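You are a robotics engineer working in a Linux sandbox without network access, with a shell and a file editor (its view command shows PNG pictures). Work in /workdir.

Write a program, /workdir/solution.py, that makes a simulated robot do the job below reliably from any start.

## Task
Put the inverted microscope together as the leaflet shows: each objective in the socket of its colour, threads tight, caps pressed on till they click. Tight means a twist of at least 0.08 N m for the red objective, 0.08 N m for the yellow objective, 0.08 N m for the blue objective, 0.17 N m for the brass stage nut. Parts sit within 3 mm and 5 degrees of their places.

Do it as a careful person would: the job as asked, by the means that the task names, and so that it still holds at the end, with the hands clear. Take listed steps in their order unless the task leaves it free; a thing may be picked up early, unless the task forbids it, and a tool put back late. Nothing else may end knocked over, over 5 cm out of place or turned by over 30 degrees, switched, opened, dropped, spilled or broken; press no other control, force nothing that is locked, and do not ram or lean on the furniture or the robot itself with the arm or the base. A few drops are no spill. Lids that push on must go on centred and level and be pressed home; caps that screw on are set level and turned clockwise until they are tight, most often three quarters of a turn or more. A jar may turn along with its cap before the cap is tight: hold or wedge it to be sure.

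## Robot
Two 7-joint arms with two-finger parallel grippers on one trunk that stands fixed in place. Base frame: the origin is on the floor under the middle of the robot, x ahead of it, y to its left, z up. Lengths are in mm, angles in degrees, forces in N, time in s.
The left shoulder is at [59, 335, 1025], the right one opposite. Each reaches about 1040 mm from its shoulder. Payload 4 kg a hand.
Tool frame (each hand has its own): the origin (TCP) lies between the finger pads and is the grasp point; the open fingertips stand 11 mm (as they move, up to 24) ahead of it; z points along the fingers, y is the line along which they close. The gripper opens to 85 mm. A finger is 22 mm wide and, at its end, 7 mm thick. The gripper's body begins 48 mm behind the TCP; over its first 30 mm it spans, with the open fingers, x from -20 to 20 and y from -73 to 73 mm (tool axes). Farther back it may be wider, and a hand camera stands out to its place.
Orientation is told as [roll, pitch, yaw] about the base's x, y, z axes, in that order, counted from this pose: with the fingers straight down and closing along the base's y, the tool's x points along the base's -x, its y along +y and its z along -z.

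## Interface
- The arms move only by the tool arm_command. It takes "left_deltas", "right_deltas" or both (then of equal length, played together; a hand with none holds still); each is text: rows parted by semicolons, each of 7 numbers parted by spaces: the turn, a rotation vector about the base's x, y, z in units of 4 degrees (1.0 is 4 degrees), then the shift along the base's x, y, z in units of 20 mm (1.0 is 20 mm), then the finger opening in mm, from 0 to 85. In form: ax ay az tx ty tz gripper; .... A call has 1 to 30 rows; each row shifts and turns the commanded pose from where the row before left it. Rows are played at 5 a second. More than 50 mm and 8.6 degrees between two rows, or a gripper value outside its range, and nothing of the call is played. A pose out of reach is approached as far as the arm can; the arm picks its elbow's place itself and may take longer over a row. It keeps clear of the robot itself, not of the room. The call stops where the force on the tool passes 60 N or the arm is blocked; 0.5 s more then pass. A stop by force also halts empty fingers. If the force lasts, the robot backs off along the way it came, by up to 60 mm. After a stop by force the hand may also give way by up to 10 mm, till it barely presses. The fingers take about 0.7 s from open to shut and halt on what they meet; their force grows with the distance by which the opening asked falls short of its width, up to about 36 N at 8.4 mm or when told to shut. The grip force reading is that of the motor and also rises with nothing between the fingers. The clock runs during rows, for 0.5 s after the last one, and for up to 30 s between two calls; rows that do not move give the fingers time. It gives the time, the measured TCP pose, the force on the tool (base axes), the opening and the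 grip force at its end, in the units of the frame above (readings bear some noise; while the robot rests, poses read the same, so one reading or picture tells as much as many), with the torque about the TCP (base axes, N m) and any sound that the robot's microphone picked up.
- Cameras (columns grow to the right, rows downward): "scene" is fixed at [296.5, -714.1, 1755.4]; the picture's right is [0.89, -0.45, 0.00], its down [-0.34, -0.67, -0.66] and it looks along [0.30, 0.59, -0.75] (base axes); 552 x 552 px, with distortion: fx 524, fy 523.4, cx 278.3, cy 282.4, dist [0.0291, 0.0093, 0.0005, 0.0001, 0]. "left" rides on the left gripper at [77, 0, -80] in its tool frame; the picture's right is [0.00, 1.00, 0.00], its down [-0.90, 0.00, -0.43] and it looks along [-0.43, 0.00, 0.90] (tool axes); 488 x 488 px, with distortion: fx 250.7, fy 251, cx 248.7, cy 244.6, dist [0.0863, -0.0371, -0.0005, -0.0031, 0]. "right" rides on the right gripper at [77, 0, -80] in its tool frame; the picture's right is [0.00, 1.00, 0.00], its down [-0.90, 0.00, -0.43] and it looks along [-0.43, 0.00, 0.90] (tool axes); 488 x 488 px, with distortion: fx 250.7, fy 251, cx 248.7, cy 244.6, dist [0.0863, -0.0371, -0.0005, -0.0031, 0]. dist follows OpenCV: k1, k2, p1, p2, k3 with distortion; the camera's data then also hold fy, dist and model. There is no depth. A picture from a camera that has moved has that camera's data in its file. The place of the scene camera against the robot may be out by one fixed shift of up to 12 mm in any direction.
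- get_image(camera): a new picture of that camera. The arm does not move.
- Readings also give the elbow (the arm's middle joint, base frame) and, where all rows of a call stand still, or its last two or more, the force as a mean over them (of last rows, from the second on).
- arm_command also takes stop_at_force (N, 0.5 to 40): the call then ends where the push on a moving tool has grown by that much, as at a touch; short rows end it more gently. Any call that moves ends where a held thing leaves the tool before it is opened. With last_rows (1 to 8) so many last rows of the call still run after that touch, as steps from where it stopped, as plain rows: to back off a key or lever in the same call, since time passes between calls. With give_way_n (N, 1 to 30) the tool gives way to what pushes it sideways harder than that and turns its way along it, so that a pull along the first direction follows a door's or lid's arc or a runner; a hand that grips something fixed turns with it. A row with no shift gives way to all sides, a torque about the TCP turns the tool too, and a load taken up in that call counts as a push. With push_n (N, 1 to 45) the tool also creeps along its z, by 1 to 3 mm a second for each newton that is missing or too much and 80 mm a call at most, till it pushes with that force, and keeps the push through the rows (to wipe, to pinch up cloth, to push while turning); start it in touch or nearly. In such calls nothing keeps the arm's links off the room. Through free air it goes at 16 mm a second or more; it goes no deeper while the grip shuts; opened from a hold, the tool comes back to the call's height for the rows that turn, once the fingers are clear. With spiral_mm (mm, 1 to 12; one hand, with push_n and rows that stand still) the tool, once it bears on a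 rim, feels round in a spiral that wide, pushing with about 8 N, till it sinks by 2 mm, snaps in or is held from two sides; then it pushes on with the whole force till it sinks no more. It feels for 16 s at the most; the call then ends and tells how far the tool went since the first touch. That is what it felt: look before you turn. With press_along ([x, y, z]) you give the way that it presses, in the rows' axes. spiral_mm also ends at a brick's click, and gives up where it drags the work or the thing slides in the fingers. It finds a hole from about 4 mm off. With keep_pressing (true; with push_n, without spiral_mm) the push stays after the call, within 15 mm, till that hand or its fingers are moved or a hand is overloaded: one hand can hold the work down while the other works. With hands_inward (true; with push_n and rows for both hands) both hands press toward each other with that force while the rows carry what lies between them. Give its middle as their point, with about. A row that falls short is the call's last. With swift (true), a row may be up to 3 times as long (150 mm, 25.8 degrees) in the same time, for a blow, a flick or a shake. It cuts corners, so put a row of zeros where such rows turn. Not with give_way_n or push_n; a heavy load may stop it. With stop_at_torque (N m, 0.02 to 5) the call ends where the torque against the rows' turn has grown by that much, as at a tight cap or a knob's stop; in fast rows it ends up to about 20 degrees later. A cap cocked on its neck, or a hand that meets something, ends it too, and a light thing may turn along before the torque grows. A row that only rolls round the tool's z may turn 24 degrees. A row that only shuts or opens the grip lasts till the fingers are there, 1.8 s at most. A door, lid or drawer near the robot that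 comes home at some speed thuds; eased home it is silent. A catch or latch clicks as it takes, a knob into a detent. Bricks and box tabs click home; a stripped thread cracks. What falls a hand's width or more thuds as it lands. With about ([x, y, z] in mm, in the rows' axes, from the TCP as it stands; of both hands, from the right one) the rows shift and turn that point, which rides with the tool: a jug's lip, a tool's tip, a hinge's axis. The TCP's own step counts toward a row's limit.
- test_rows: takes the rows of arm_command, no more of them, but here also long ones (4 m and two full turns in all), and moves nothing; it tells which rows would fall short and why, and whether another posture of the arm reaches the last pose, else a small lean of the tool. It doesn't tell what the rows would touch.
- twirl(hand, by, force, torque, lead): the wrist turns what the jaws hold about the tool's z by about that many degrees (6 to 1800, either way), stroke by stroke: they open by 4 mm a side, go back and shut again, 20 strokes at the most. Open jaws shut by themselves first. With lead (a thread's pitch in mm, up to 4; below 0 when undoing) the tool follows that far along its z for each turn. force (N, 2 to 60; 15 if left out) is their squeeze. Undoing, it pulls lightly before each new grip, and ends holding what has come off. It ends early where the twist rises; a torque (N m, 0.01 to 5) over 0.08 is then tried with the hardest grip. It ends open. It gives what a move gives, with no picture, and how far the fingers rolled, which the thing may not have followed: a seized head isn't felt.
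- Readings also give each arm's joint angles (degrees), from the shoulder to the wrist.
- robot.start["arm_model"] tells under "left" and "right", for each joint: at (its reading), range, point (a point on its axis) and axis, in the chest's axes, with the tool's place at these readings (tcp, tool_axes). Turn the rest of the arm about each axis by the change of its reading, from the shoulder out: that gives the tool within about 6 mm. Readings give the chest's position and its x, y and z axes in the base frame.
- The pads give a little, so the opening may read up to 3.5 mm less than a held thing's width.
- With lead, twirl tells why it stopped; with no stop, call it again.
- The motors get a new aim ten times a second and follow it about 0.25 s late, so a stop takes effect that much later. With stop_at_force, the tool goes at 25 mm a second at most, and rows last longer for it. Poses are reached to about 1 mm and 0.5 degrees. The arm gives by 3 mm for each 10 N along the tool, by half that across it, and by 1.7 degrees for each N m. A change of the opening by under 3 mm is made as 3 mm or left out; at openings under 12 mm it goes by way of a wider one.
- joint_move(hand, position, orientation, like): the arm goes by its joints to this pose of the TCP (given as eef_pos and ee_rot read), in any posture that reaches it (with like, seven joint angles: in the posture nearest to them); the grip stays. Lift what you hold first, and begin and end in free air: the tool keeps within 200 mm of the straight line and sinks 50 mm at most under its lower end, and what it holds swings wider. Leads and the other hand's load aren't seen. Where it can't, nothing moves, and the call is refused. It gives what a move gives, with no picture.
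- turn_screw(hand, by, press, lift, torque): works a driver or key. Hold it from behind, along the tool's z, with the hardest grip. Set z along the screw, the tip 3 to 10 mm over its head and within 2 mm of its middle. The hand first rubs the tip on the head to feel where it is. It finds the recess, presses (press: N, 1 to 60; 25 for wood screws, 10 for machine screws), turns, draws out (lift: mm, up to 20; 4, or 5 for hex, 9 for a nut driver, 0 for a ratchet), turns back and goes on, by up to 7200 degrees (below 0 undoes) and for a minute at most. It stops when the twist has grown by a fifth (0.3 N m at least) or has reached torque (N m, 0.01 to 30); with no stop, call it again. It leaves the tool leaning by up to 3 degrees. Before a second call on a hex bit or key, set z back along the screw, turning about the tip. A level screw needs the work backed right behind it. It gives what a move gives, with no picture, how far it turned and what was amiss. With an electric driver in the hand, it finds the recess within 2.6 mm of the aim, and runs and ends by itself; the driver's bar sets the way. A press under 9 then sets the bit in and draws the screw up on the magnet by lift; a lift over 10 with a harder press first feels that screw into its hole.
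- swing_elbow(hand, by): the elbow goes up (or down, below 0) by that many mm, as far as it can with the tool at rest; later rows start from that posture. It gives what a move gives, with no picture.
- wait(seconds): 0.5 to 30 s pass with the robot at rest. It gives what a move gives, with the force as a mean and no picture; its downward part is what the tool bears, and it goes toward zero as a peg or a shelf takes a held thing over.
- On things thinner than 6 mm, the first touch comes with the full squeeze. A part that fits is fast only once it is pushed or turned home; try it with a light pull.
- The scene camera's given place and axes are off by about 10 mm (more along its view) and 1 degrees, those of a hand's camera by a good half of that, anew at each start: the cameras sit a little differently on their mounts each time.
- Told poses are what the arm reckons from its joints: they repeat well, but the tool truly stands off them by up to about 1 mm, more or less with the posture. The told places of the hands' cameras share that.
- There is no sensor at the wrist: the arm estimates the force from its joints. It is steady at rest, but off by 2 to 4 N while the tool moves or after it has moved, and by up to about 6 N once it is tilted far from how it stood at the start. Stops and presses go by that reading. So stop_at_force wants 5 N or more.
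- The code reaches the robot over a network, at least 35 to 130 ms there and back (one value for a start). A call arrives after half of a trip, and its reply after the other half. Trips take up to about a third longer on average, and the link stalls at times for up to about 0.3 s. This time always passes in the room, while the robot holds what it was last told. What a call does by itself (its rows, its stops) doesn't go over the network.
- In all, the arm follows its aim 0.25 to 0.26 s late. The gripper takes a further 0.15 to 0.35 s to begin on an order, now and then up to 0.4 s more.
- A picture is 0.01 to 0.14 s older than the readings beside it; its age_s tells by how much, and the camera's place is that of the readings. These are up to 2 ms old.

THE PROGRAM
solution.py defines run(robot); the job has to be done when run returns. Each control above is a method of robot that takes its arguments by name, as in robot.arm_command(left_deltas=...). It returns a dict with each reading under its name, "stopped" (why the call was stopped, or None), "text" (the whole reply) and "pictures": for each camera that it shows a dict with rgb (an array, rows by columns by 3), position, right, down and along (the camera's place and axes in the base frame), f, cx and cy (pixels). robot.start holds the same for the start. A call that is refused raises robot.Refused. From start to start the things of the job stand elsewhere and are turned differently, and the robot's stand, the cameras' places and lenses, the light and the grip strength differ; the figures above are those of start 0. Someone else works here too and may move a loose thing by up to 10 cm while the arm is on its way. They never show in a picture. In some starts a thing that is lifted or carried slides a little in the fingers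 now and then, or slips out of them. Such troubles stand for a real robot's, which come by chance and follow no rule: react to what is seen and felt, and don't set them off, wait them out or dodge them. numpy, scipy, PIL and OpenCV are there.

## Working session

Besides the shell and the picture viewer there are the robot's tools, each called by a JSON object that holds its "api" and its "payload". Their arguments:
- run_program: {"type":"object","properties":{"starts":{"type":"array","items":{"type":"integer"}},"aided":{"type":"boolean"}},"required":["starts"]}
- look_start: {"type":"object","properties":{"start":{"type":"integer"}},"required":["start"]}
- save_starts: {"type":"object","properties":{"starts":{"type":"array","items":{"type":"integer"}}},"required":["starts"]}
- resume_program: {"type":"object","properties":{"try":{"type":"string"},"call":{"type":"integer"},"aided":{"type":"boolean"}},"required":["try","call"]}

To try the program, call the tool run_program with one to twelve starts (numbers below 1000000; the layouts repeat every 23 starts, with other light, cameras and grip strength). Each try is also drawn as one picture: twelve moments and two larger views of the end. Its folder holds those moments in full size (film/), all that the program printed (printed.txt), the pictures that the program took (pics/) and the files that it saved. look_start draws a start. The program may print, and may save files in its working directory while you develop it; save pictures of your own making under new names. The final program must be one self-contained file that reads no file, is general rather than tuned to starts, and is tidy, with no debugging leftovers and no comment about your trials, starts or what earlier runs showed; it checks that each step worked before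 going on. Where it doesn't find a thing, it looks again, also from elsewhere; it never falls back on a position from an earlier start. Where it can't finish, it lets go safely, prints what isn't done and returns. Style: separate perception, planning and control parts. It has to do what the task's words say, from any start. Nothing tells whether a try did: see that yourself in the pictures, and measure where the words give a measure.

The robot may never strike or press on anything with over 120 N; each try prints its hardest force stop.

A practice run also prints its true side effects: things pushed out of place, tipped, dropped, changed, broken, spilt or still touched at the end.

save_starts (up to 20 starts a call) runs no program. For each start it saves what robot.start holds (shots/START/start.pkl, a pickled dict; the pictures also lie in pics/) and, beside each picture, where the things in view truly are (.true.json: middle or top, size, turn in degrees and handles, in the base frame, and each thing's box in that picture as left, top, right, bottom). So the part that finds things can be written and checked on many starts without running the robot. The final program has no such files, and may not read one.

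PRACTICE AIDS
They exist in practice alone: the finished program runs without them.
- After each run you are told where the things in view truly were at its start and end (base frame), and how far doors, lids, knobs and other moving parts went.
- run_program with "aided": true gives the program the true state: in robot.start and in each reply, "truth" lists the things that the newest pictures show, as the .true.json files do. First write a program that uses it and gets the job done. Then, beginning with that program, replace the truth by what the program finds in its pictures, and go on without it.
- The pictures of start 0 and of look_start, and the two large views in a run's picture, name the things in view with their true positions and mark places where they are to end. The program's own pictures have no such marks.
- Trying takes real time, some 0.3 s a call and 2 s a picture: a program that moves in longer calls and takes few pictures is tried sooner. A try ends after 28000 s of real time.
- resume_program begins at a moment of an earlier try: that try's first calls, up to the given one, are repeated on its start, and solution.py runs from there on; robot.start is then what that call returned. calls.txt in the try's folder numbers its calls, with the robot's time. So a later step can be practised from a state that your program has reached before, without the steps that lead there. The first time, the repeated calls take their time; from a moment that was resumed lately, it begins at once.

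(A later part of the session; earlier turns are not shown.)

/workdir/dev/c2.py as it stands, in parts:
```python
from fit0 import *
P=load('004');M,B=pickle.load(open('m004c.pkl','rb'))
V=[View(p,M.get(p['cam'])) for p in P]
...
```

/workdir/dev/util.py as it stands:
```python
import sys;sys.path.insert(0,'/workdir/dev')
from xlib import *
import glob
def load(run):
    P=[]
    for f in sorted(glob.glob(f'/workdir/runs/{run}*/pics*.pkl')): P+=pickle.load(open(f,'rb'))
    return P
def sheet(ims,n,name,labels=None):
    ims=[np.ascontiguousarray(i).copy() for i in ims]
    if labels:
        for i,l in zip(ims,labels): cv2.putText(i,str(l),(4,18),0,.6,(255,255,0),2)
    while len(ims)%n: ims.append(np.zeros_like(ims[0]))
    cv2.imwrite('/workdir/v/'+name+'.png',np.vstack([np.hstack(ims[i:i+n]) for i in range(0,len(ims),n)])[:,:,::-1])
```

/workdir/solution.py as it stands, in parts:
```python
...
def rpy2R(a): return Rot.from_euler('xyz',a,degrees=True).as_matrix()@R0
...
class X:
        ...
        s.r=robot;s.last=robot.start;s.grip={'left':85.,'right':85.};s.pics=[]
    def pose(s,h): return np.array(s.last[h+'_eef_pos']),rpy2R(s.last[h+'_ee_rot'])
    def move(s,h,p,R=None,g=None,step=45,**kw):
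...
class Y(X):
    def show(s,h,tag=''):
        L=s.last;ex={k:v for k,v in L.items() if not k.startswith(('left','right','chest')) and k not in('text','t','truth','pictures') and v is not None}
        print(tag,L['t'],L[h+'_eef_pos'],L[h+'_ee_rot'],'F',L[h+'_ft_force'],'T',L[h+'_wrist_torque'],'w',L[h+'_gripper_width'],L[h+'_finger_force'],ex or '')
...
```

View /workdir/v/a.png

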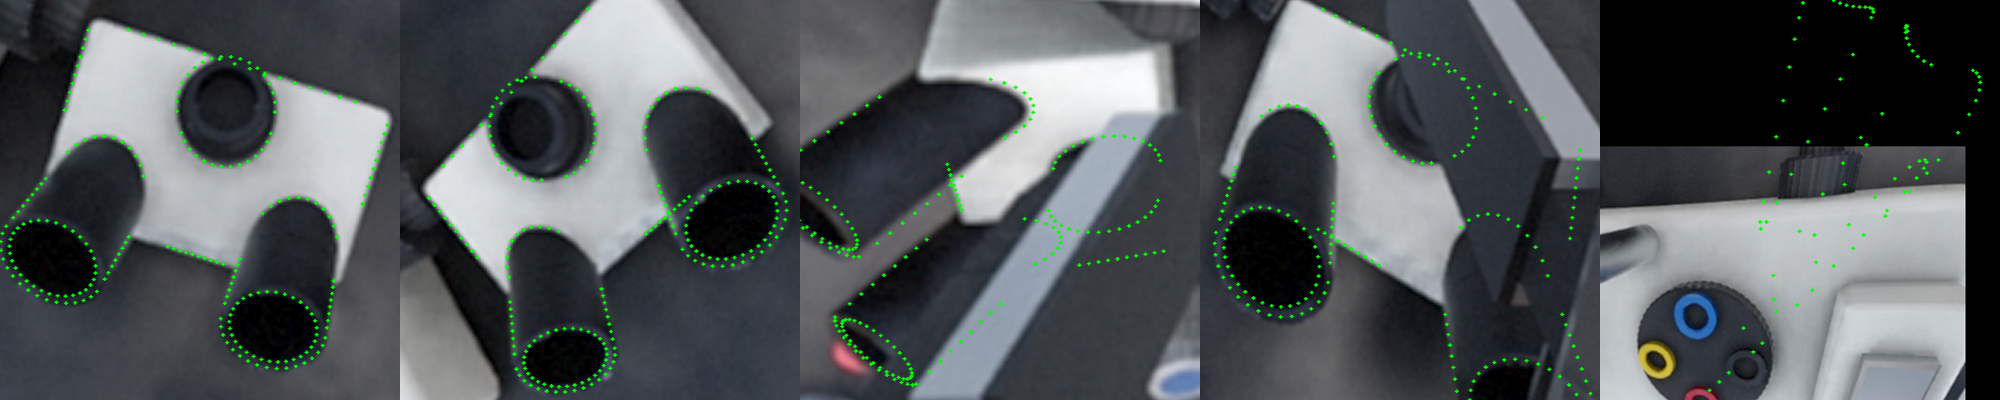

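```bash
cd /workdir; mkdir -p src
cat > src/0_head.py <<'EOF'
"""Assemble the inverted microscope in the order of its leaflet.

The file has five parts: the models of the kit and of the hand, perception (edge models fitted to
pictures), planning (reach, clearance, grasps and routes), control (arm moves and contact skills)
and the job, which takes the steps one by one and checks each.

Lengths are in mm and angles in degrees. Poses are 4 x 4 matrices in the robot's base frame.
"""
import itertools
from dataclasses import dataclass, field
from functools import lru_cache

import cv2
import numpy as np
from scipy.spatial.transform import Rotation

# ======================================================================================
# Geometry
# ======================================================================================

X, Y, Z = np.eye(3)
inv = np.linalg.inv
norm = np.linalg.norm


def shift(*offset):
    pose = np.eye(4)
    pose[:3, 3] = np.ravel(offset)
    return pose


def turn(vector):
    """The pose turned by a rotation vector."""
    pose = np.eye(4)
    pose[:3, :3] = cv2.Rodrigues(np.radians(np.asarray(vector, float)))[0]
    return pose


def twist(six):
    return shift(six[:3]) @ turn(six[3:])


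def apply(pose, points):
    return np.asarray(points, float) @ pose[:3, :3].T + pose[:3, 3]


def about(frame, motion):
    """A motion given in the axes of a frame, as a motion in the outer axes."""
    return frame @ motion @ inv(frame)


def unit(vector):
    return vector / np.maximum(norm(vector, axis=-1, keepdims=True), 1e-9)


def angle(a, b):
    return np.degrees(np.arccos(np.clip(unit(a) @ unit(b), -1, 1)))


def bearing(vector):
    return np.degrees(np.arctan2(vector[1], vector[0]))


def difference(a, b):
    """The shift and the rotation vector that lead from pose a to pose b."""
    return b[:3, 3] - a[:3, 3], Rotation.from_matrix(b[:3, :3] @ a[:3, :3].T).as_rotvec(degrees=True)


def between(a, b, shares):
    offset, rotation = difference(a, b)
    return [shift(offset * s) @ about(shift(a[:3, 3]), turn(rotation * s)) @ a for s in shares]


def tip_onto(a, b):
    """The shortest turn that takes direction a to direction b."""
    return turn(unit(np.cross(a, b)) * angle(a, b))


@dataclass
class Solid:
    """A box, or a cylinder along z, around the origin of its pose."""
    pose: np.ndarray
    half: np.ndarray
    round: bool = False

    def at(self, pose):
        return Solid(pose @ self.pose, self.half, self.round)

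    def distance(self, points):
        local = np.abs((points - self.pose[:3, 3]) @ self.pose[:3, :3])
        if self.round:
            over = np.stack([np.hypot(local[:, 0], local[:, 1]), local[:, 2]], 1) - self.half[1:]
        else:
            over = local - self.half
        return norm(np.maximum(over, 0), axis=1) + np.minimum(over.max(1), 0)

    def surface(self, spacing):
        axes = [np.linspace(-1, 1, int(2 * h / spacing) + 2) for h in self.half]
        grid = np.stack(np.meshgrid(*axes), -1).reshape(-1, 3)
        grid = grid[np.abs(grid).max(1) == 1]
        if self.round:
            grid[:, :2] = unit(grid[:, :2]) * np.abs(grid[:, :2]).max(1, keepdims=True)
        return apply(self.pose, grid * self.half)


def box(x, y, z):
    spans = np.array([x, y, z], float)
    return Solid(shift(spans.mean(1)), np.abs(spans[:, 1] - spans[:, 0]) / 2)


def cylinder(radius, low, high, x=0, y=0):
    return Solid(shift(x, y, (low + high) / 2), np.array([radius, radius, (high - low) / 2]), True)


EOF
cat > src/1_models.py <<'EOF'
# ======================================================================================
# Models
# ======================================================================================

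LIGHT, RED, YELLOW, GREEN, BLUE = 1, 2, 3, 4, 5    # picture channels; negated: less of it inside
FAR, ANY, NEAR = 1, 0, -1                          # the side of a face on which its edge shows


@dataclass
class Edges:
    """Sample points on outlines: where, along what, which way is out, and how they show."""
    point: np.ndarray
    along: np.ndarray
    out: np.ndarray
    channel: np.ndarray
    side: np.ndarray

    def at(self, pose):
        axes = pose[:3, :3].T
        return Edges(apply(pose, self.point), self.along @ axes, self.out @ axes, self.channel, self.side)

    def __getitem__(self, chosen):
        return Edges(*(column[chosen] for column in vars(self).values()))

    def __len__(self):
        return len(self.point)


def join(*edges):
    return Edges(*(np.concatenate(columns) for columns in zip(*(vars(e).values() for e in edges))))


def circle(radius, z, channel, side=ANY, x=0, y=0, count=32):
    angles = np.arange(count) * 2 * np.pi / count
    out = np.stack([np.cos(angles), np.sin(angles), np.zeros(count)], 1)
    return Edges(out * radius + [x, y, z], np.cross(Z, out), out, np.full(count, channel), np.full(count, side))


def line(a, b, out, channel, side=ANY, count=10):
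    a, b, each = np.array(a, float), np.array(b, float), np.ones((count, 1))
    points = a + (b - a) * np.linspace(0.1, 0.9, count)[:, None]
    return Edges(points, each * unit(b - a), each * out, np.full(count, channel), np.full(count, side))


def rectangle(x, half_x, half_y, z, channel, side=ANY):
    corners = [np.array([x + i * half_x, j * half_y, z]) for i, j in ((1, -1), (1, 1), (-1, 1), (-1, -1))]
    return join(*(line(corners[i], corners[(i + 1) % 4], out, channel, side)
                  for i, out in enumerate((X, Y, -X, -Y))))


@dataclass
class Grip:
    """Where the pads take a part: between two heights, on a vertical line at x."""
    width: float
    low: float
    high: float
    x: float = 0
    headings: tuple = (0,)


@dataclass(eq=False)
class Kind:
    """The shape and looks of a part. Its origin is under its middle, z is the way it lifts off."""
    name: str
    solids: list
    edges: Edges
    grip: Grip = None
    walls: tuple = ()        # (cylinder, channel) pairs whose side outlines show
    symmetry: int = 0        # how many headings look alike; 0 for a round part
    entry: float = 0         # how far above its seat it first meets its partner
    fastening: str = "set"   # "set", "screw" or "click"
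    travel: float = 0        # how far it sinks while it is fastened
    torque: float = 0        # N m that count as tight

    @property
    def height(self):
        return max(s.surface(20)[:, 2].max() for s in self.solids)

    @property
    def radius(self):
        return max(norm(s.surface(20)[:, :2], axis=1).max() for s in self.solids)


BENCH = 900                  # nominal height of the bench top
AXIS = 33                    # the optical axis lies this far behind the turret's middle
SOCKETS = {RED: (0, 33), YELLOW: (33, 0), BLUE: (0, -33), -LIGHT: (-33, 0)}
TUBES = [shift(-46.3, y, 71.3) @ turn(-40 * Y) for y in (31, -31)]

BASE = Kind(
    "microscope base",
    [box((-140, 160), (-85, 85), (0, 58)), box((-137, -79), (-48, 48), (58, 97)),
     box((-123, -93), (-25, 25), (97, 105)), box((112, 156), (-28, 28), (58, 113.5)),
     box((-80, -38), (-114, 114), (8, 52)), box((95, 127), (-114, 114), (0, 35)), cylinder(50, 58, 70.5),
     *(cylinder(14, 70, 76, *at) for at in SOCKETS.values()),
     *(cylinder(r, 58, top, AXIS, y) for y in (70, -70) for r, top in ((9, 128), (3, 146.5)))],
    join(*(circle(r, 76, sign * colour, ANY, *SOCKETS[colour])
           for colour in (RED, YELLOW, BLUE) for r, sign in ((13.8, 1), (7.85, -1))),
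         circle(49.4, 70.5, -LIGHT, FAR, count=48),
         rectangle(134, 12.1, 16.1, 113.5, -LIGHT), rectangle(134, 22.2, 28.2, 113.5, LIGHT, FAR)),
    symmetry=1)


def objective(name, colour, height):
    return Kind(
        name, [cylinder(7.5, 0, 4), cylinder(12, 4, 15), cylinder(11, 15, height)],
        join(circle(3.25, height, -LIGHT, count=24), circle(11, height - 4, -colour, NEAR)),
        Grip(22.5, height - 17, height - 4), walls=((cylinder(11, 16, height - 4), colour),),
        entry=4, fastening="screw", travel=3, torque=0.08)


def tube_foot(tube):
    """The far end of the ellipse in which an eyepiece tube leaves the top of the head."""
    rim, axis = circle(14.5, 0, -LIGHT).at(tube), tube[:3, 2]
    rim = rim[rim.out[:, 0] > 0.3]
    rim.point -= np.outer(rim.point[:, 2] - 43.4, axis / axis[2])
    rim.along -= np.outer(rim.along[:, 2], axis / axis[2])
    rim.out = np.cross(unit(rim.along), Z)
    return rim


OBJECTIVES = {RED: objective("red objective", RED, 32.5),
              YELLOW: objective("yellow objective", YELLOW, 41.5),
              BLUE: objective("blue objective", BLUE, 48.7)}
STOPPER = Kind("black socket stopper", [cylinder(7.5, 0, 6), cylinder(11.5, 6, 19.5)],
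               circle(11.4, 19, -LIGHT, FAR), Grip(22.5, 8.5, 19),
               walls=((cylinder(11.4, 7, 19), -LIGHT),), entry=6)
PLATE = Kind(
    "stage plate",
    [box((-55, 55), (-92, 92), (0, 7)), *(box((s * 47, s * 55), (-45, 45), (7, 22)) for s in (1, -1))],
    join(circle(19.85, 7, -LIGHT), *(circle(3.5, 7, -LIGHT, y=y, count=12) for y in (70, -70)),
         *(line((-55, s * 92, 7), (55, s * 92, 7), s * Y, LIGHT, FAR, 16) for s in (1, -1)),
         *(line((s * 55, t * 52, 7), (s * 55, t * 92, 7), s * X, LIGHT, FAR) for s in (1, -1) for t in (1, -1))),
    Grip(8, 8.5, 22, -51, (90, -90)), symmetry=2, entry=18.5)
NUT = Kind("brass stage nut", [cylinder(8, 0, 4), cylinder(12.5, 4, 16)],
           join(circle(12.35, 16, YELLOW), circle(3, 16, -YELLOW, count=16)), Grip(24.5, 4, 16),
           entry=11.5, fastening="screw", travel=5, torque=0.17)
RING = Kind("blue dish ring", [cylinder(19.5, 0, 5), cylinder(26, 5, 15.7)],
            join(circle(26, 15.7, BLUE, FAR, count=48), circle(11.7, 11.8, -BLUE, NEAR)),
            Grip(52, 6.5, 15.7), entry=5)
DISH = Kind("pink culture dish", [cylinder(18, 0, 13)],
            join(circle(18.1, 13, LIGHT, FAR), circle(18, 0, LIGHT, NEAR), circle(15.5, 7, RED, FAR)),
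            Grip(36, 5.2, 13), entry=4)
HEAD = Kind(
    "binocular head",
    [box((-28, 28), (-48, 48), (0, 43.4)), cylinder(14.4, 43, 61, 11.2),
     *(cylinder(15, -45, 0).at(tube) for tube in TUBES)],
    join(*(line((27.9, s * 16, 43.4), (27.9, s * 47, 43.4), X, LIGHT, FAR) for s in (1, -1)),
         *(line((-5, s * 47.7, 43.4), (27, s * 47.7, 43.4), s * Y, LIGHT, FAR) for s in (1, -1)),
         line((-27.9, -14, 43.4), (-27.9, 14, 43.4), -X, LIGHT, FAR),
         circle(14.4, 43.4, -LIGHT, NEAR, 11.2), *(tube_foot(tube) for tube in TUBES),
         *(circle(12.1, 0, -LIGHT, count=20).at(tube) for tube in TUBES)),
    Grip(56, 24, 43, 0, (90, -90)), symmetry=1, entry=8)
EYEPIECE = Kind("eyepiece", [cylinder(11.5, 0, 22), cylinder(15.5, 22, 46), cylinder(12.5, 46, 51.7)],
                join(circle(8.7, 51.7, BLUE), circle(8.7, 51.7, -LIGHT, count=16)), Grip(30.5, 28, 46), entry=22)
CAP = Kind("red cap", [cylinder(15.2, 0, 13)],
           join(circle(15.2, 13, RED, FAR), circle(15.2, 13, LIGHT)), Grip(30.4, 2, 13),
           entry=7, fastening="click", travel=3)
EYECUP = Kind("grey eyecup", [cylinder(17.5, 0, 14.7)],
              join(circle(17.5, 14.6, LIGHT), circle(13.4, 13.6, -LIGHT)), Grip(35, 2, 14.7),
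              entry=6, fastening="click", travel=3)
PILLAR = Kind(
    "lamp pillar",
    [box((-12, 12), (-16, 16), (0, 40)), box((-15, 15), (-19, 19), (40, 179)),
     box((-75, 0), (-19, 19), (157, 179)), cylinder(28, 163, 180, -101)],
    join(circle(28.1, 180, LIGHT, FAR, -101, count=48)[7:42], circle(17.35, 180, -LIGHT, ANY, -101),
         line((15.1, -19, 179), (15.1, 19, 179), X, LIGHT, FAR),
         *(line((-73, s * 19.1, 179), (12, s * 19.1, 179), s * Y, LIGHT, FAR, 16) for s in (1, -1))),
    Grip(38, 158, 179, -22), symmetry=1, entry=40)
CONDENSER = Kind("condenser", [cylinder(17, 0, 36), cylinder(25, 36, 52), cylinder(20, 52, 56)],
                 join(circle(11.6, 52.1, BLUE), circle(24.9, 51.8, LIGHT, FAR)), Grip(49.5, 38, 52), entry=36)
FILTER = Kind("green filter", [cylinder(16, 0, 13)], circle(15.9, 13, GREEN), Grip(32, 5, 13), entry=4)
LAMP = Kind("lamp house", [cylinder(25, 0, 45.3)], circle(25, 45.3, LIGHT, count=48), Grip(50, 8, 45), entry=13)

RACK = box((-20, 20), (-25, 175), (-6.5, 4))                 # around the stopper, along the objectives
PLATE_PAD = box((-62, 62), (-65, 65), (-14, 0))
PILLAR_STAND = box((-28, 28), (-32, 32), (-4, 40))


@dataclass(eq=False)
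class Thing:
    """A part of the kit: where it is, and where it belongs on its parent."""
    kind: Kind
    parent: "Thing" = None
    seat: np.ndarray = None
    pose: np.ndarray = None
    done: bool = False
    views: list = field(default_factory=list)    # pictures of it in its final place

    @property
    def solids(self):
        return [] if self.pose is None else [s.at(self.pose) for s in self.kind.solids]

    @property
    def place(self):
        """Its pose in the finished microscope."""
        return (self.parent.pose if self.parent.done else self.parent.place) @ self.seat


def leaflet():
    """The base, and the parts in the order in which they go on."""
    base = Thing(BASE, done=True)
    turret = [Thing(STOPPER, base, shift(*SOCKETS[-LIGHT], 70))]
    turret += [Thing(kind, base, shift(*SOCKETS[colour], 73)) for colour, kind in OBJECTIVES.items()]
    plate = Thing(PLATE, base, shift(AXIS, 0, 128))
    nuts = [Thing(NUT, base, shift(AXIS, y, 135)) for y in (-70, 70)]
    ring = Thing(RING, plate, shift(0, 0, 2))
    dish = Thing(DISH, ring, shift(0, 0, 11.8))
    head = Thing(HEAD, base, shift(-108, 0, 97))
    eyepieces = [Thing(EYEPIECE, head, tube @ shift(0, 0, -22)) for tube in TUBES]
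    caps = [Thing(CAP, head, shift(11.2, 0, 54))] + [Thing(EYECUP, e, shift(0, 0, 46)) for e in eyepieces]
    pillar = Thing(PILLAR, base, shift(134, 0, 73.5))
    condenser = Thing(CONDENSER, pillar, shift(-101, 0, 144))
    top = [Thing(FILTER, condenser, shift(0, 0, 52)), Thing(LAMP, condenser, shift(0, 0, 52))]
    return base, [*turret, plate, *nuts, ring, dish, head, *eyepieces, *caps, pillar, condenser, *top]


SHOULDERS = {"left": np.array([59, 335, 1025.]), "right": np.array([59, -335, 1025.])}
UPPER_ARM, FOREARM, HAND = 420.8, 314.4, 309.5
CAMERA = shift(77, 0, -80) @ turn(-25.4 * Y) @ turn(90 * Z)    # in the tool's frame
OPEN = 85
PAD = 11                                                       # half a finger's width


def fingertip(opening):
    """How far the fingertips stand ahead of the TCP."""
    return 11 + 57.15 * (np.sqrt(1 - (opening / 114.3 - 0.096) ** 2) - 0.763)


def finger_solids(opening):
    """Both fingers with their links, in the tool's frame, each with the berth it is given."""
    tip, y = fingertip(opening), opening / 2
    knuckle, pivot = np.array([0, y + 22, tip - 44]), np.array([0, 64, -88])
    link = shift(knuckle) @ tip_onto(Z, pivot - knuckle)
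    finger = [(box((-PAD, PAD), (y, y + 7), (tip - 44, tip)), 0),
              (box((-8, 8), (y + 7, y + 13.5), (tip - 40, tip - 7)), 1),
              (box((-8, 8), (y + 7, y + 26), (tip - 50, tip - 38)), 2),
              (box((-14, 14), (y + 1, y + 15), (tip - 70, tip - 46)), 1),
              (box((-10, 10), (-6, 6), (0, norm(pivot - knuckle))).at(link), 3)]
    return finger + [(solid.at(turn(180 * Z)), berth) for solid, berth in finger]


@lru_cache(maxsize=None)
def hand_points(opening):
    """Points on the hand's skin in the tool's frame, and the berth that each is given."""
    body = [box((-20, 20), (-42, 42), (-90, -48)), cylinder(40, -150, -90), cylinder(48, -350, -150),
            box((-22, 22), (-14, 14), (-35, 4)).at(CAMERA), box((40, 85), (-48, 48), (-205, -145))]
    skins = [(solid.surface(6), berth) for solid, berth in finger_solids(opening)]
    skins += [(solid.surface(20), 10) for solid in body]
    return np.vstack([p for p, _ in skins]), np.concatenate([np.full(len(p), b) for p, b in skins])


EOF
cat > src/2_perception.py <<'EOF'
# ======================================================================================
# Perception
# ======================================================================================

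FLAT = (9, 9, 0.01, 0.01, 0.01, 9)        # how loosely a fit holds a thing that stands on a known level
SEEN = 0.55                               # share of its outline that a thing has to show


class View:
    """One picture. `mount` corrects the camera's told pose and is shared by all its pictures."""

    def __init__(self, picture, mount, tool=None, opening=OPEN):
        self.mount, self.tool = mount, tool
        self.told = shift(picture["position"])
        axes = np.stack([picture["right"], picture["down"], picture["along"]], 1)
        self.told[:3, :3] = Rotation.from_matrix(axes).as_matrix()
        self.focal = np.array([picture["f"], picture.get("fy", picture["f"])])
        self.centre = np.array([picture["cx"], picture["cy"]])
        self.distortion = picture.get("dist", np.zeros(5))
        r, g, b = cv2.split(cv2.GaussianBlur(picture["rgb"].astype(np.float32), (0, 0), 0.7))
        self.channels = {LIGHT: 255 * ((r + g + b + 15) / 780) ** 0.75,
                         RED: np.maximum(r - np.maximum(g, b), 0), YELLOW: np.maximum(np.minimum(r, g) - b, 0),
                         GREEN: np.maximum(g - np.maximum(r, b), 0), BLUE: np.maximum(b - r, -10)}
        self.free = np.zeros(r.shape, np.uint8)
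        self.free[4:-4, 4:-4] = 1
        if tool is not None:
            for solid, _ in finger_solids(opening):
                corners = self.project(solid.at(tool).surface(15))
                corners = corners[np.abs(corners).max(1) < 2000]
                if len(corners):
                    cv2.fillConvexPoly(self.free, cv2.convexHull(corners.astype(np.int32)), 0)
            self.free = cv2.erode(self.free, np.ones((5, 5), np.uint8))

    @property
    def pose(self):
        return self.told @ twist(self.mount)

    def project(self, points):
        """Pixels of points; those far outside the field of view land far outside the picture."""
        local = apply(inv(self.pose), points)
        x, y = (local[:, :2] / np.maximum(local[:, 2:], 1e-3)).T
        k1, k2, p1, p2, k3 = self.distortion
        r2 = x * x + y * y
        gain = 1 + r2 * (k1 + r2 * (k2 + r2 * k3))
        bent = np.stack([x * gain + 2 * p1 * x * y + p2 * (r2 + 2 * x * x),
                         y * gain + 2 * p2 * x * y + p1 * (r2 + 2 * y * y)], 1)
        return np.where(r2[:, None] < 2.6, bent * self.focal + self.centre, -9999)

    def shows(self, points):
        column, row = np.clip(np.round(self.project(points)), 0, np.array(self.free.shape[::-1]) - 1).astype(int).T
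        return self.free[row, column] > 0

    def sample(self, channel, pixels):
        return np.sign(channel) * cv2.remap(self.channels[abs(channel)], pixels.astype(np.float32), None,
                                            cv2.INTER_CUBIC, borderMode=cv2.BORDER_REPLICATE)


def wall_outline(wall, channel, eye):
    """The two lines along which a cylinder is seen to end."""
    local = apply(inv(wall.pose), eye)
    radius, half = wall.half[1:]
    spread = np.degrees(np.arccos(min(1, radius / max(norm(local[:2]), 1e-6))))
    outs = [apply(turn((bearing(local) + s * spread) * Z), X) for s in (1, -1)]
    lines = join(*(line(o * radius - half * Z, o * radius + half * Z, o, channel, count=6) for o in outs))
    return lines.at(wall.pose)[:len(lines) if spread > 60 else 0]


def visible_edges(kind, pose, view, screens=()):
    """The edges of a thing that a picture can show, given solids that may be in the way."""
    eye = view.pose[:3, 3]
    edges = join(kind.edges.at(pose), *(wall_outline(w.at(pose), channel, eye) for w, channel in kind.walls))
    sight = unit(edges.point - eye)
    shown = view.shows(edges.point) & ((edges.side == ANY) | (edges.side * (sight * edges.out).sum(1) > 0.02))
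    if screens:
        steps = np.r_[2:30:3, 30:200:8]
        probes = (edges.point[:, None] - sight[:, None] * steps[:, None]).reshape(-1, 3)
        for solid in screens:
            shown &= solid.distance(probes).reshape(len(edges), -1).min(1) > -0.3
    return edges[shown]


def match_edges(edges, view, span):
    """Search across each edge. Gives the pixels found, the search directions and the contrasts."""
    pixels = view.project(edges.point)
    across = unit((view.project(edges.point + 0.1 * edges.along) - pixels)[:, ::-1] * [1, -1])
    across *= np.sign(((view.project(edges.point + 0.1 * edges.out) - pixels) * across).sum(1))[:, None]
    steps = np.arange(-span - 1, span + 1.01, 0.5)
    profile = np.zeros((len(edges), len(steps)))
    for channel in np.unique(edges.channel):
        own = edges.channel == channel
        profile[own] = view.sample(channel, pixels[own, None] + across[own, None] * steps[:, None])
    fall = profile[:, :-2] - profile[:, 2:]
    before, here, after, steps = fall[:, :-2], fall[:, 1:-1], fall[:, 2:], steps[2:-2]
    peaks = np.where((here >= before) & (here > after), np.maximum(here, 0), 0)
    best = np.arange(len(edges)), (peaks * np.exp(-0.5 * (steps / span) ** 2)).argmax(1)
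    fine = 0.25 * (before - after)[best] / np.minimum((before - 2 * here + after)[best], -1e-6)
    return pixels + across * (steps[best[1]] + np.clip(fine, -0.5, 0.5))[:, None], across, peaks[best]


def fit(kind, pose, views, slack, spans=(5, 3, 2, 2), screens=(), frame=None, mount_slack=()):
    """Move a pose until the model's edges lie on those of the pictures.

    `slack` tells how far each of its six freedoms may go, in the axes of `frame` (its own if left
    out). With `mount_slack`, the mount that the views share is fitted along with it.
    """
    frame = pose if frame is None else frame
    stiffness = 1 / np.array([*slack, *mount_slack]) ** 2
    first_mount = views[0].mount.copy()

    def adopt(values):
        if mount_slack:
            views[0].mount[:] = first_mount + values[6:]
        return about(frame, twist(values[:6])) @ pose

    def misses(values, matches):
        moved = adopt(values)
        return np.concatenate([((view.project(apply(moved, points)) - found) * across).sum(1)
                               for view, points, found, across, _ in matches])

    state = np.zeros(len(stiffness))
    for span in spans:
        now, matches = adopt(state), []
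        for view in views:
            edges = visible_edges(kind, now, view, screens)
            matches.append((view, apply(inv(now), edges.point), *match_edges(edges, view, span)))
        trust = np.clip((np.concatenate([m[-1] for m in matches]) - 2) / 8, 0, 1)
        miss = misses(state, matches)
        slope = np.stack([misses(state + 0.01 * e, matches) - miss for e in np.eye(len(state))], 1) / 0.01
        step = np.zeros(len(state))
        for scale in np.geomspace(span, max(0.7, span / 4), 8):
            weight = trust / (1 + ((miss + slope @ step) / scale) ** 2) ** 2
            step = -np.linalg.solve(slope.T @ (slope * weight[:, None]) + np.diag(stiffness),
                                    slope.T @ (weight * miss) + stiffness * state)
        state += step
    return adopt(state)


def support(kind, pose, views, screens=()):
    """The share of a thing's outline that the pictures bear out; NaN if they cannot show it."""
    shares, channels = [], []
    for view in views:
        edges = visible_edges(kind, pose, view, screens)
        span = np.clip(np.round(1.6 * view.focal[0] / norm(view.pose[:3, 3] - pose[:3, 3])) / 2, 1, 2)
        shares.append(np.clip((match_edges(edges, view, span)[2] - 1.5) / 5, 0, 1))
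        channels.append(edges.channel)
    shares, channels = np.concatenate(shares), np.concatenate(channels)
    if len(shares) < 12:
        return np.nan
    weakest = min(shares[channels == c].mean() for c in np.unique(channels) if (channels == c).mean() > 0.15)
    return (shares.mean() + weakest) / 2


class Chart:
    """The contrast of several pictures, laid out on level planes over a patch of the bench."""

    def __init__(self, views, middle, half, cell=1.5):
        self.views, self.cell = views, cell
        xs, ys = (np.arange(m - h, m + h, cell) for m, h in zip(middle, half))
        self.grid = np.stack(np.meshgrid(xs, ys), -1)
        self.planes = {}

    def plane(self, z, channel):
        """How the channel falls along x and y at a height, each picture counting alike."""
        if (z, channel) not in self.planes:
            shape = self.grid.shape[:2]
            points = np.c_[self.grid.reshape(-1, 2), np.full(np.prod(shape), z)]
            total, count = np.zeros((2, *shape)), np.zeros(shape)
            for view in self.views:
                shown = view.shows(points).reshape(shape)
                level = view.sample(channel, view.project(points).reshape(*shape, 2))
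                fall = -np.array(np.gradient(cv2.GaussianBlur(level, (0, 0), 0.7))[::-1])
                total += shown * fall / (np.hypot(*fall) + 6)
                count += shown
            self.planes[z, channel] = (total / (count + 0.3)).astype(np.float32)
        return self.planes[z, channel]

    def votes(self, edges):
        """For each cell, how well the edges would match if their origin stood over it."""
        cells = np.round(edges.point[:, :2] / self.cell).astype(int)
        half = np.abs(cells).max()
        levels = np.round(edges.point[:, 2])
        votes = np.zeros(self.grid.shape[:2])
        for z, channel in set(zip(levels, edges.channel)):
            own = (levels == z) & (edges.channel == channel)
            if own.sum() < 12:
                continue
            for axis in (0, 1):
                kernel = np.zeros((2 * half + 1,) * 2, np.float32)
                np.add.at(kernel, (cells[own, 1] + half, cells[own, 0] + half), edges.out[own, axis])
                votes += np.sign(channel) * cv2.filter2D(self.plane(z, abs(channel))[axis], -1, kernel,
                                                         borderType=cv2.BORDER_CONSTANT)
        return votes

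    def find(self, kind, level, screens=(), count=5):
        """Likely poses of an upright thing with its foot at a level, as (support, pose), best first."""
        headings = np.arange(0, 360 / kind.symmetry, 4) if kind.symmetry else [0]
        votes = np.array([self.votes(kind.edges.at(shift(0, 0, level) @ turn(h * Z))) for h in headings])
        best, found = votes.max(0), []
        for _ in range(count):
            cell = np.unravel_index(best.argmax(), best.shape)
            best[norm(self.grid - self.grid[cell], axis=2) < 15] = -np.inf
            pose = shift(*self.grid[cell], level) @ turn(headings[votes[:, cell[0], cell[1]].argmax()] * Z)
            pose = fit(kind, pose, self.views, FLAT, (4, 2, 2))
            found.append((np.nan_to_num(support(kind, pose, self.views, screens)), pose))
        return sorted(found, key=lambda f: -f[0])


EOF
cat > dev/mk.sh <<'EOF'
#!/bin/bash
cd /workdir; cat src/*.py > dev/sol.py; cat dev/sol.py "$@" > solution.py
EOF
chmod +x dev/mk.sh; dev/mk.sh; cat > dev/t1.py <<'EOF'
import util,pickle,time
from sol import *
np.set_printoptions(precision=1,suppress=True,linewidth=170)
P=util.load('004');M,B=pickle.load(open('m004c.pkl','rb'))
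def mk(p):
    h=p['cam'];T=shift(p['state'][h+'_eef_pos']);T[:3,:3]=util.rpy2R(p['state'][h+'_ee_rot']);return View(p,M[h],T)
for I,mid,K in(([0,9,17,24,7],(650,250),[(BASE,900),(PLATE,914.2),(STOPPER,906.5),*[(k,906.5) for k in OBJECTIVES.values()],(NUT,900),(RING,900),(DISH,900)]),([34,42,50,49,41],(600,-280),[(HEAD,900),(PILLAR,904),(EYEPIECE,900),(CAP,900),(EYECUP,900),(CONDENSER,900),(FILTER,900),(LAMP,900),(DISH,900)])):
    c=Chart([mk(P[i]) for i in I],mid,(280,300))
    for k,z in K:
        t=time.time();F=c.find(k,z);print(k.name,[(round(float(s),2),*[int(round(v)) for v in p[:2,3]],int(bearing(p[:,0]))) for s,p in F[:4]],round(time.time()-t,1))
EOF
cd dev; python3 t1.py
```

```text
microscope base [(1.0, 653, -3, -9), (0.22, 654, -18, 16), (0.22, 659, 10, -35), (0.17, 716, -22, 155)] 13.7
stage plate [(0.95, 680, 238, 164), (0.29, 624, 255, 163), (0.21, 666, 241, 175), (0.21, 736, 222, 163)] 1.8
black socket stopper [(0.52, 671, 42, 0), (0.43, 620, 219, 0), (0.43, 705, -7, 0), (0.4, 687, 235, 0)] 0.3
red objective [(0.37, 570, 271, 0), (0.23, 900, 168, 0), (0.18, 900, 138, 0), (0.18, 916, 189, 0)] 0.5
yellow objective [(0.56, 566, 221, 0), (0.24, 915, 179, 0), (0.22, 889, 161, 0), (0.2, 925, 199, 0)] 0.5
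blue objective [(0.48, 575, 321, 0), (0.24, 905, 173, 0), (0.15, 900, 129, 0), (0.14, 752, 399, 0)] 0.5
brass stage nut [(0.96, 581, 376, 0), (0.85, 678, 420, 0), (0.25, 565, 226, 0), (0.25, 706, 1, 0)] 0.3
blue dish ring [(1.0, 758, 406, 0), (0.16, 561, 171, 0), (0.16, 565, 226, 0), (0.1, 573, 269, 0)] 0.5
pink culture dish [(0.78, 801, 294, 0), (0.27, 679, 49, 0), (0.18, 664, 31, 0), (0.1, 702, -19, 0)] 0.7
binocular head [(0.81, 551, -157, 3), (0.34, 530, -138, 93), (0.32, 573, -155, -175), (0.27, 532, -178, -86)] 3.3
lamp pillar [(0.89, 791, -194, 2), (0.69, 788, -176, 13), (0.64, 721, -103, 71), (0.58, 791, -208, -4)] 4.3
eyepiece [(1.0, 587, -276, 0), (1.0, 592, -341, 0), (0.4, 661, -304, 0), (0.21, 649, -14, 0)] 0.3
red cap [(0.98, 485, -284, 0), (0.2, 500, -457, 0), (0.12, 801, -80, 0), (0.08, 561, -115, 0)] 0.4
grey eyecup [(1.0, 449, -349, 0), (0.98, 513, -372, 0), (0.4, 500, -455, 0), (0.29, 693, -327, 0)] 0.4
condenser [(1.0, 664, -305, 0), (0.12, 585, -273, 0), (0.12, 593, -344, 0), (0.1, 613, -427, 0)] 0.2
green filter [(0.98, 500, -456, 0), (0.09, 489, -447, 0), (0.07, 501, -469, 0), (0.06, 511, -454, 0)] 0.2
lamp house [(0.75, 615, -431, 0), (0.43, 668, -308, 0), (0.37, 779, -96, 0), (0.23, 528, -53, 0)] 0.2
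pink culture dish [(0.3, 448, -349, 0), (0.3, 513, -372, 0), (0.26, 484, -281, 0), (0.09, 567, -187, 0)] 0.4
```

```bash
cd /workdir && ls -la . src dev runs
```

```text
.:
total 68
drwxr-xr-x  9 agent agent  4096 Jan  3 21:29 .
drwxr-xr-x 22 root  root   4096 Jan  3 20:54 ..
drwxr-xr-x  2 agent agent  4096 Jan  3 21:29 dev
drwxr-xr-x  2 agent agent  4096 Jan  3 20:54 pics
drwxr-xr-x  8 agent agent  4096 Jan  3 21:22 runs
drwxr-xr-x 22 agent agent  4096 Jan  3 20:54 shots
-rw-r--r--  1 agent agent 26685 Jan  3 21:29 solution.py
drwxr-xr-x  2 agent agent  4096 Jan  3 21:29 src
drwxr-xr-x  3 agent agent  4096 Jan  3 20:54 start0
drwxr-xr-x  2 agent agent  4096 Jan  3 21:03 v

dev:
total 160
drwxr-xr-x 2 agent agent  4096 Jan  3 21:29 .
drwxr-xr-x 9 agent agent  4096 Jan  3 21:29 ..
-rw-r--r-- 1 agent agent  1484 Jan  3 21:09 c1.py
-rw-r--r-- 1 agent agent  2658 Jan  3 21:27 c2.py
-rw-r--r-- 1 agent agent  1476 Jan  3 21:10 c3.py
-rw-r--r-- 1 agent agent  1840 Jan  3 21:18 c4.py
-rw-r--r-- 1 agent agent   732 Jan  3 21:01 e1.py
-rw-r--r-- 1 agent agent  1310 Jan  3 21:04 e2.py
-rw-r--r-- 1 agent agent  1589 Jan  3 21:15 e3.py
-rw-r--r-- 1 agent agent   873 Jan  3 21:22 e4.py
-rw-r--r-- 1 agent agent  4743 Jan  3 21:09 fit0.py
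-rw-r--r-- 1 agent agent 50308 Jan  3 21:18 layouts.pkl
-rw-r--r-- 1 agent agent   293 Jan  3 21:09 m004.pkl
-rw-r--r-- 1 agent agent   422 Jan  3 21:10 m004b.pkl
-rw-r--r-- 1 agent agent   422 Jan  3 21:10 m004c.pkl
-rwxr-xr-x 1 agent agent    86 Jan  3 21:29 mk.sh
-rw-r--r-- 1 agent agent 26685 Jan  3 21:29 sol.py
-rw-r--r-- 1 agent agent   828 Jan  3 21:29 t1.py
-rw-r--r-- 1 agent agent   570 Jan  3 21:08 util.py
-rw-r--r-- 1 agent agent  4934 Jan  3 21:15 xlib.py

runs:
total 32
drwxr-xr-x 8 agent agent 4096 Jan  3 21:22 .
drwxr-xr-x 9 agent agent 4096 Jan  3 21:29 ..
drwxr-xr-x 3 agent agent 4096 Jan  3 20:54 002_start1
drwxr-xr-x 4 agent agent 4096 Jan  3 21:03 003_start0
drwxr-xr-x 4 agent agent 4096 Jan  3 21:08 004_start0
drwxr-xr-x 4 agent agent 4096 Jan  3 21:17 005_start0
drwxr-xr-x 4 agent agent 4096 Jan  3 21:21 006_start0
drwxr-xr-x 4 agent agent 4096 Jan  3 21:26 007_start0

src:
total 40
drwxr-xr-x 2 agent agent  4096 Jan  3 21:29 .
drwxr-xr-x 9 agent agent  4096 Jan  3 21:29 ..
-rw-r--r-- 1 agent agent  3461 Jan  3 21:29 0_head.py
-rw-r--r-- 1 agent agent 12308 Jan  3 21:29 1_models.py
-rw-r--r-- 1 agent agent 10916 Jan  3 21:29 2_perception.py
```

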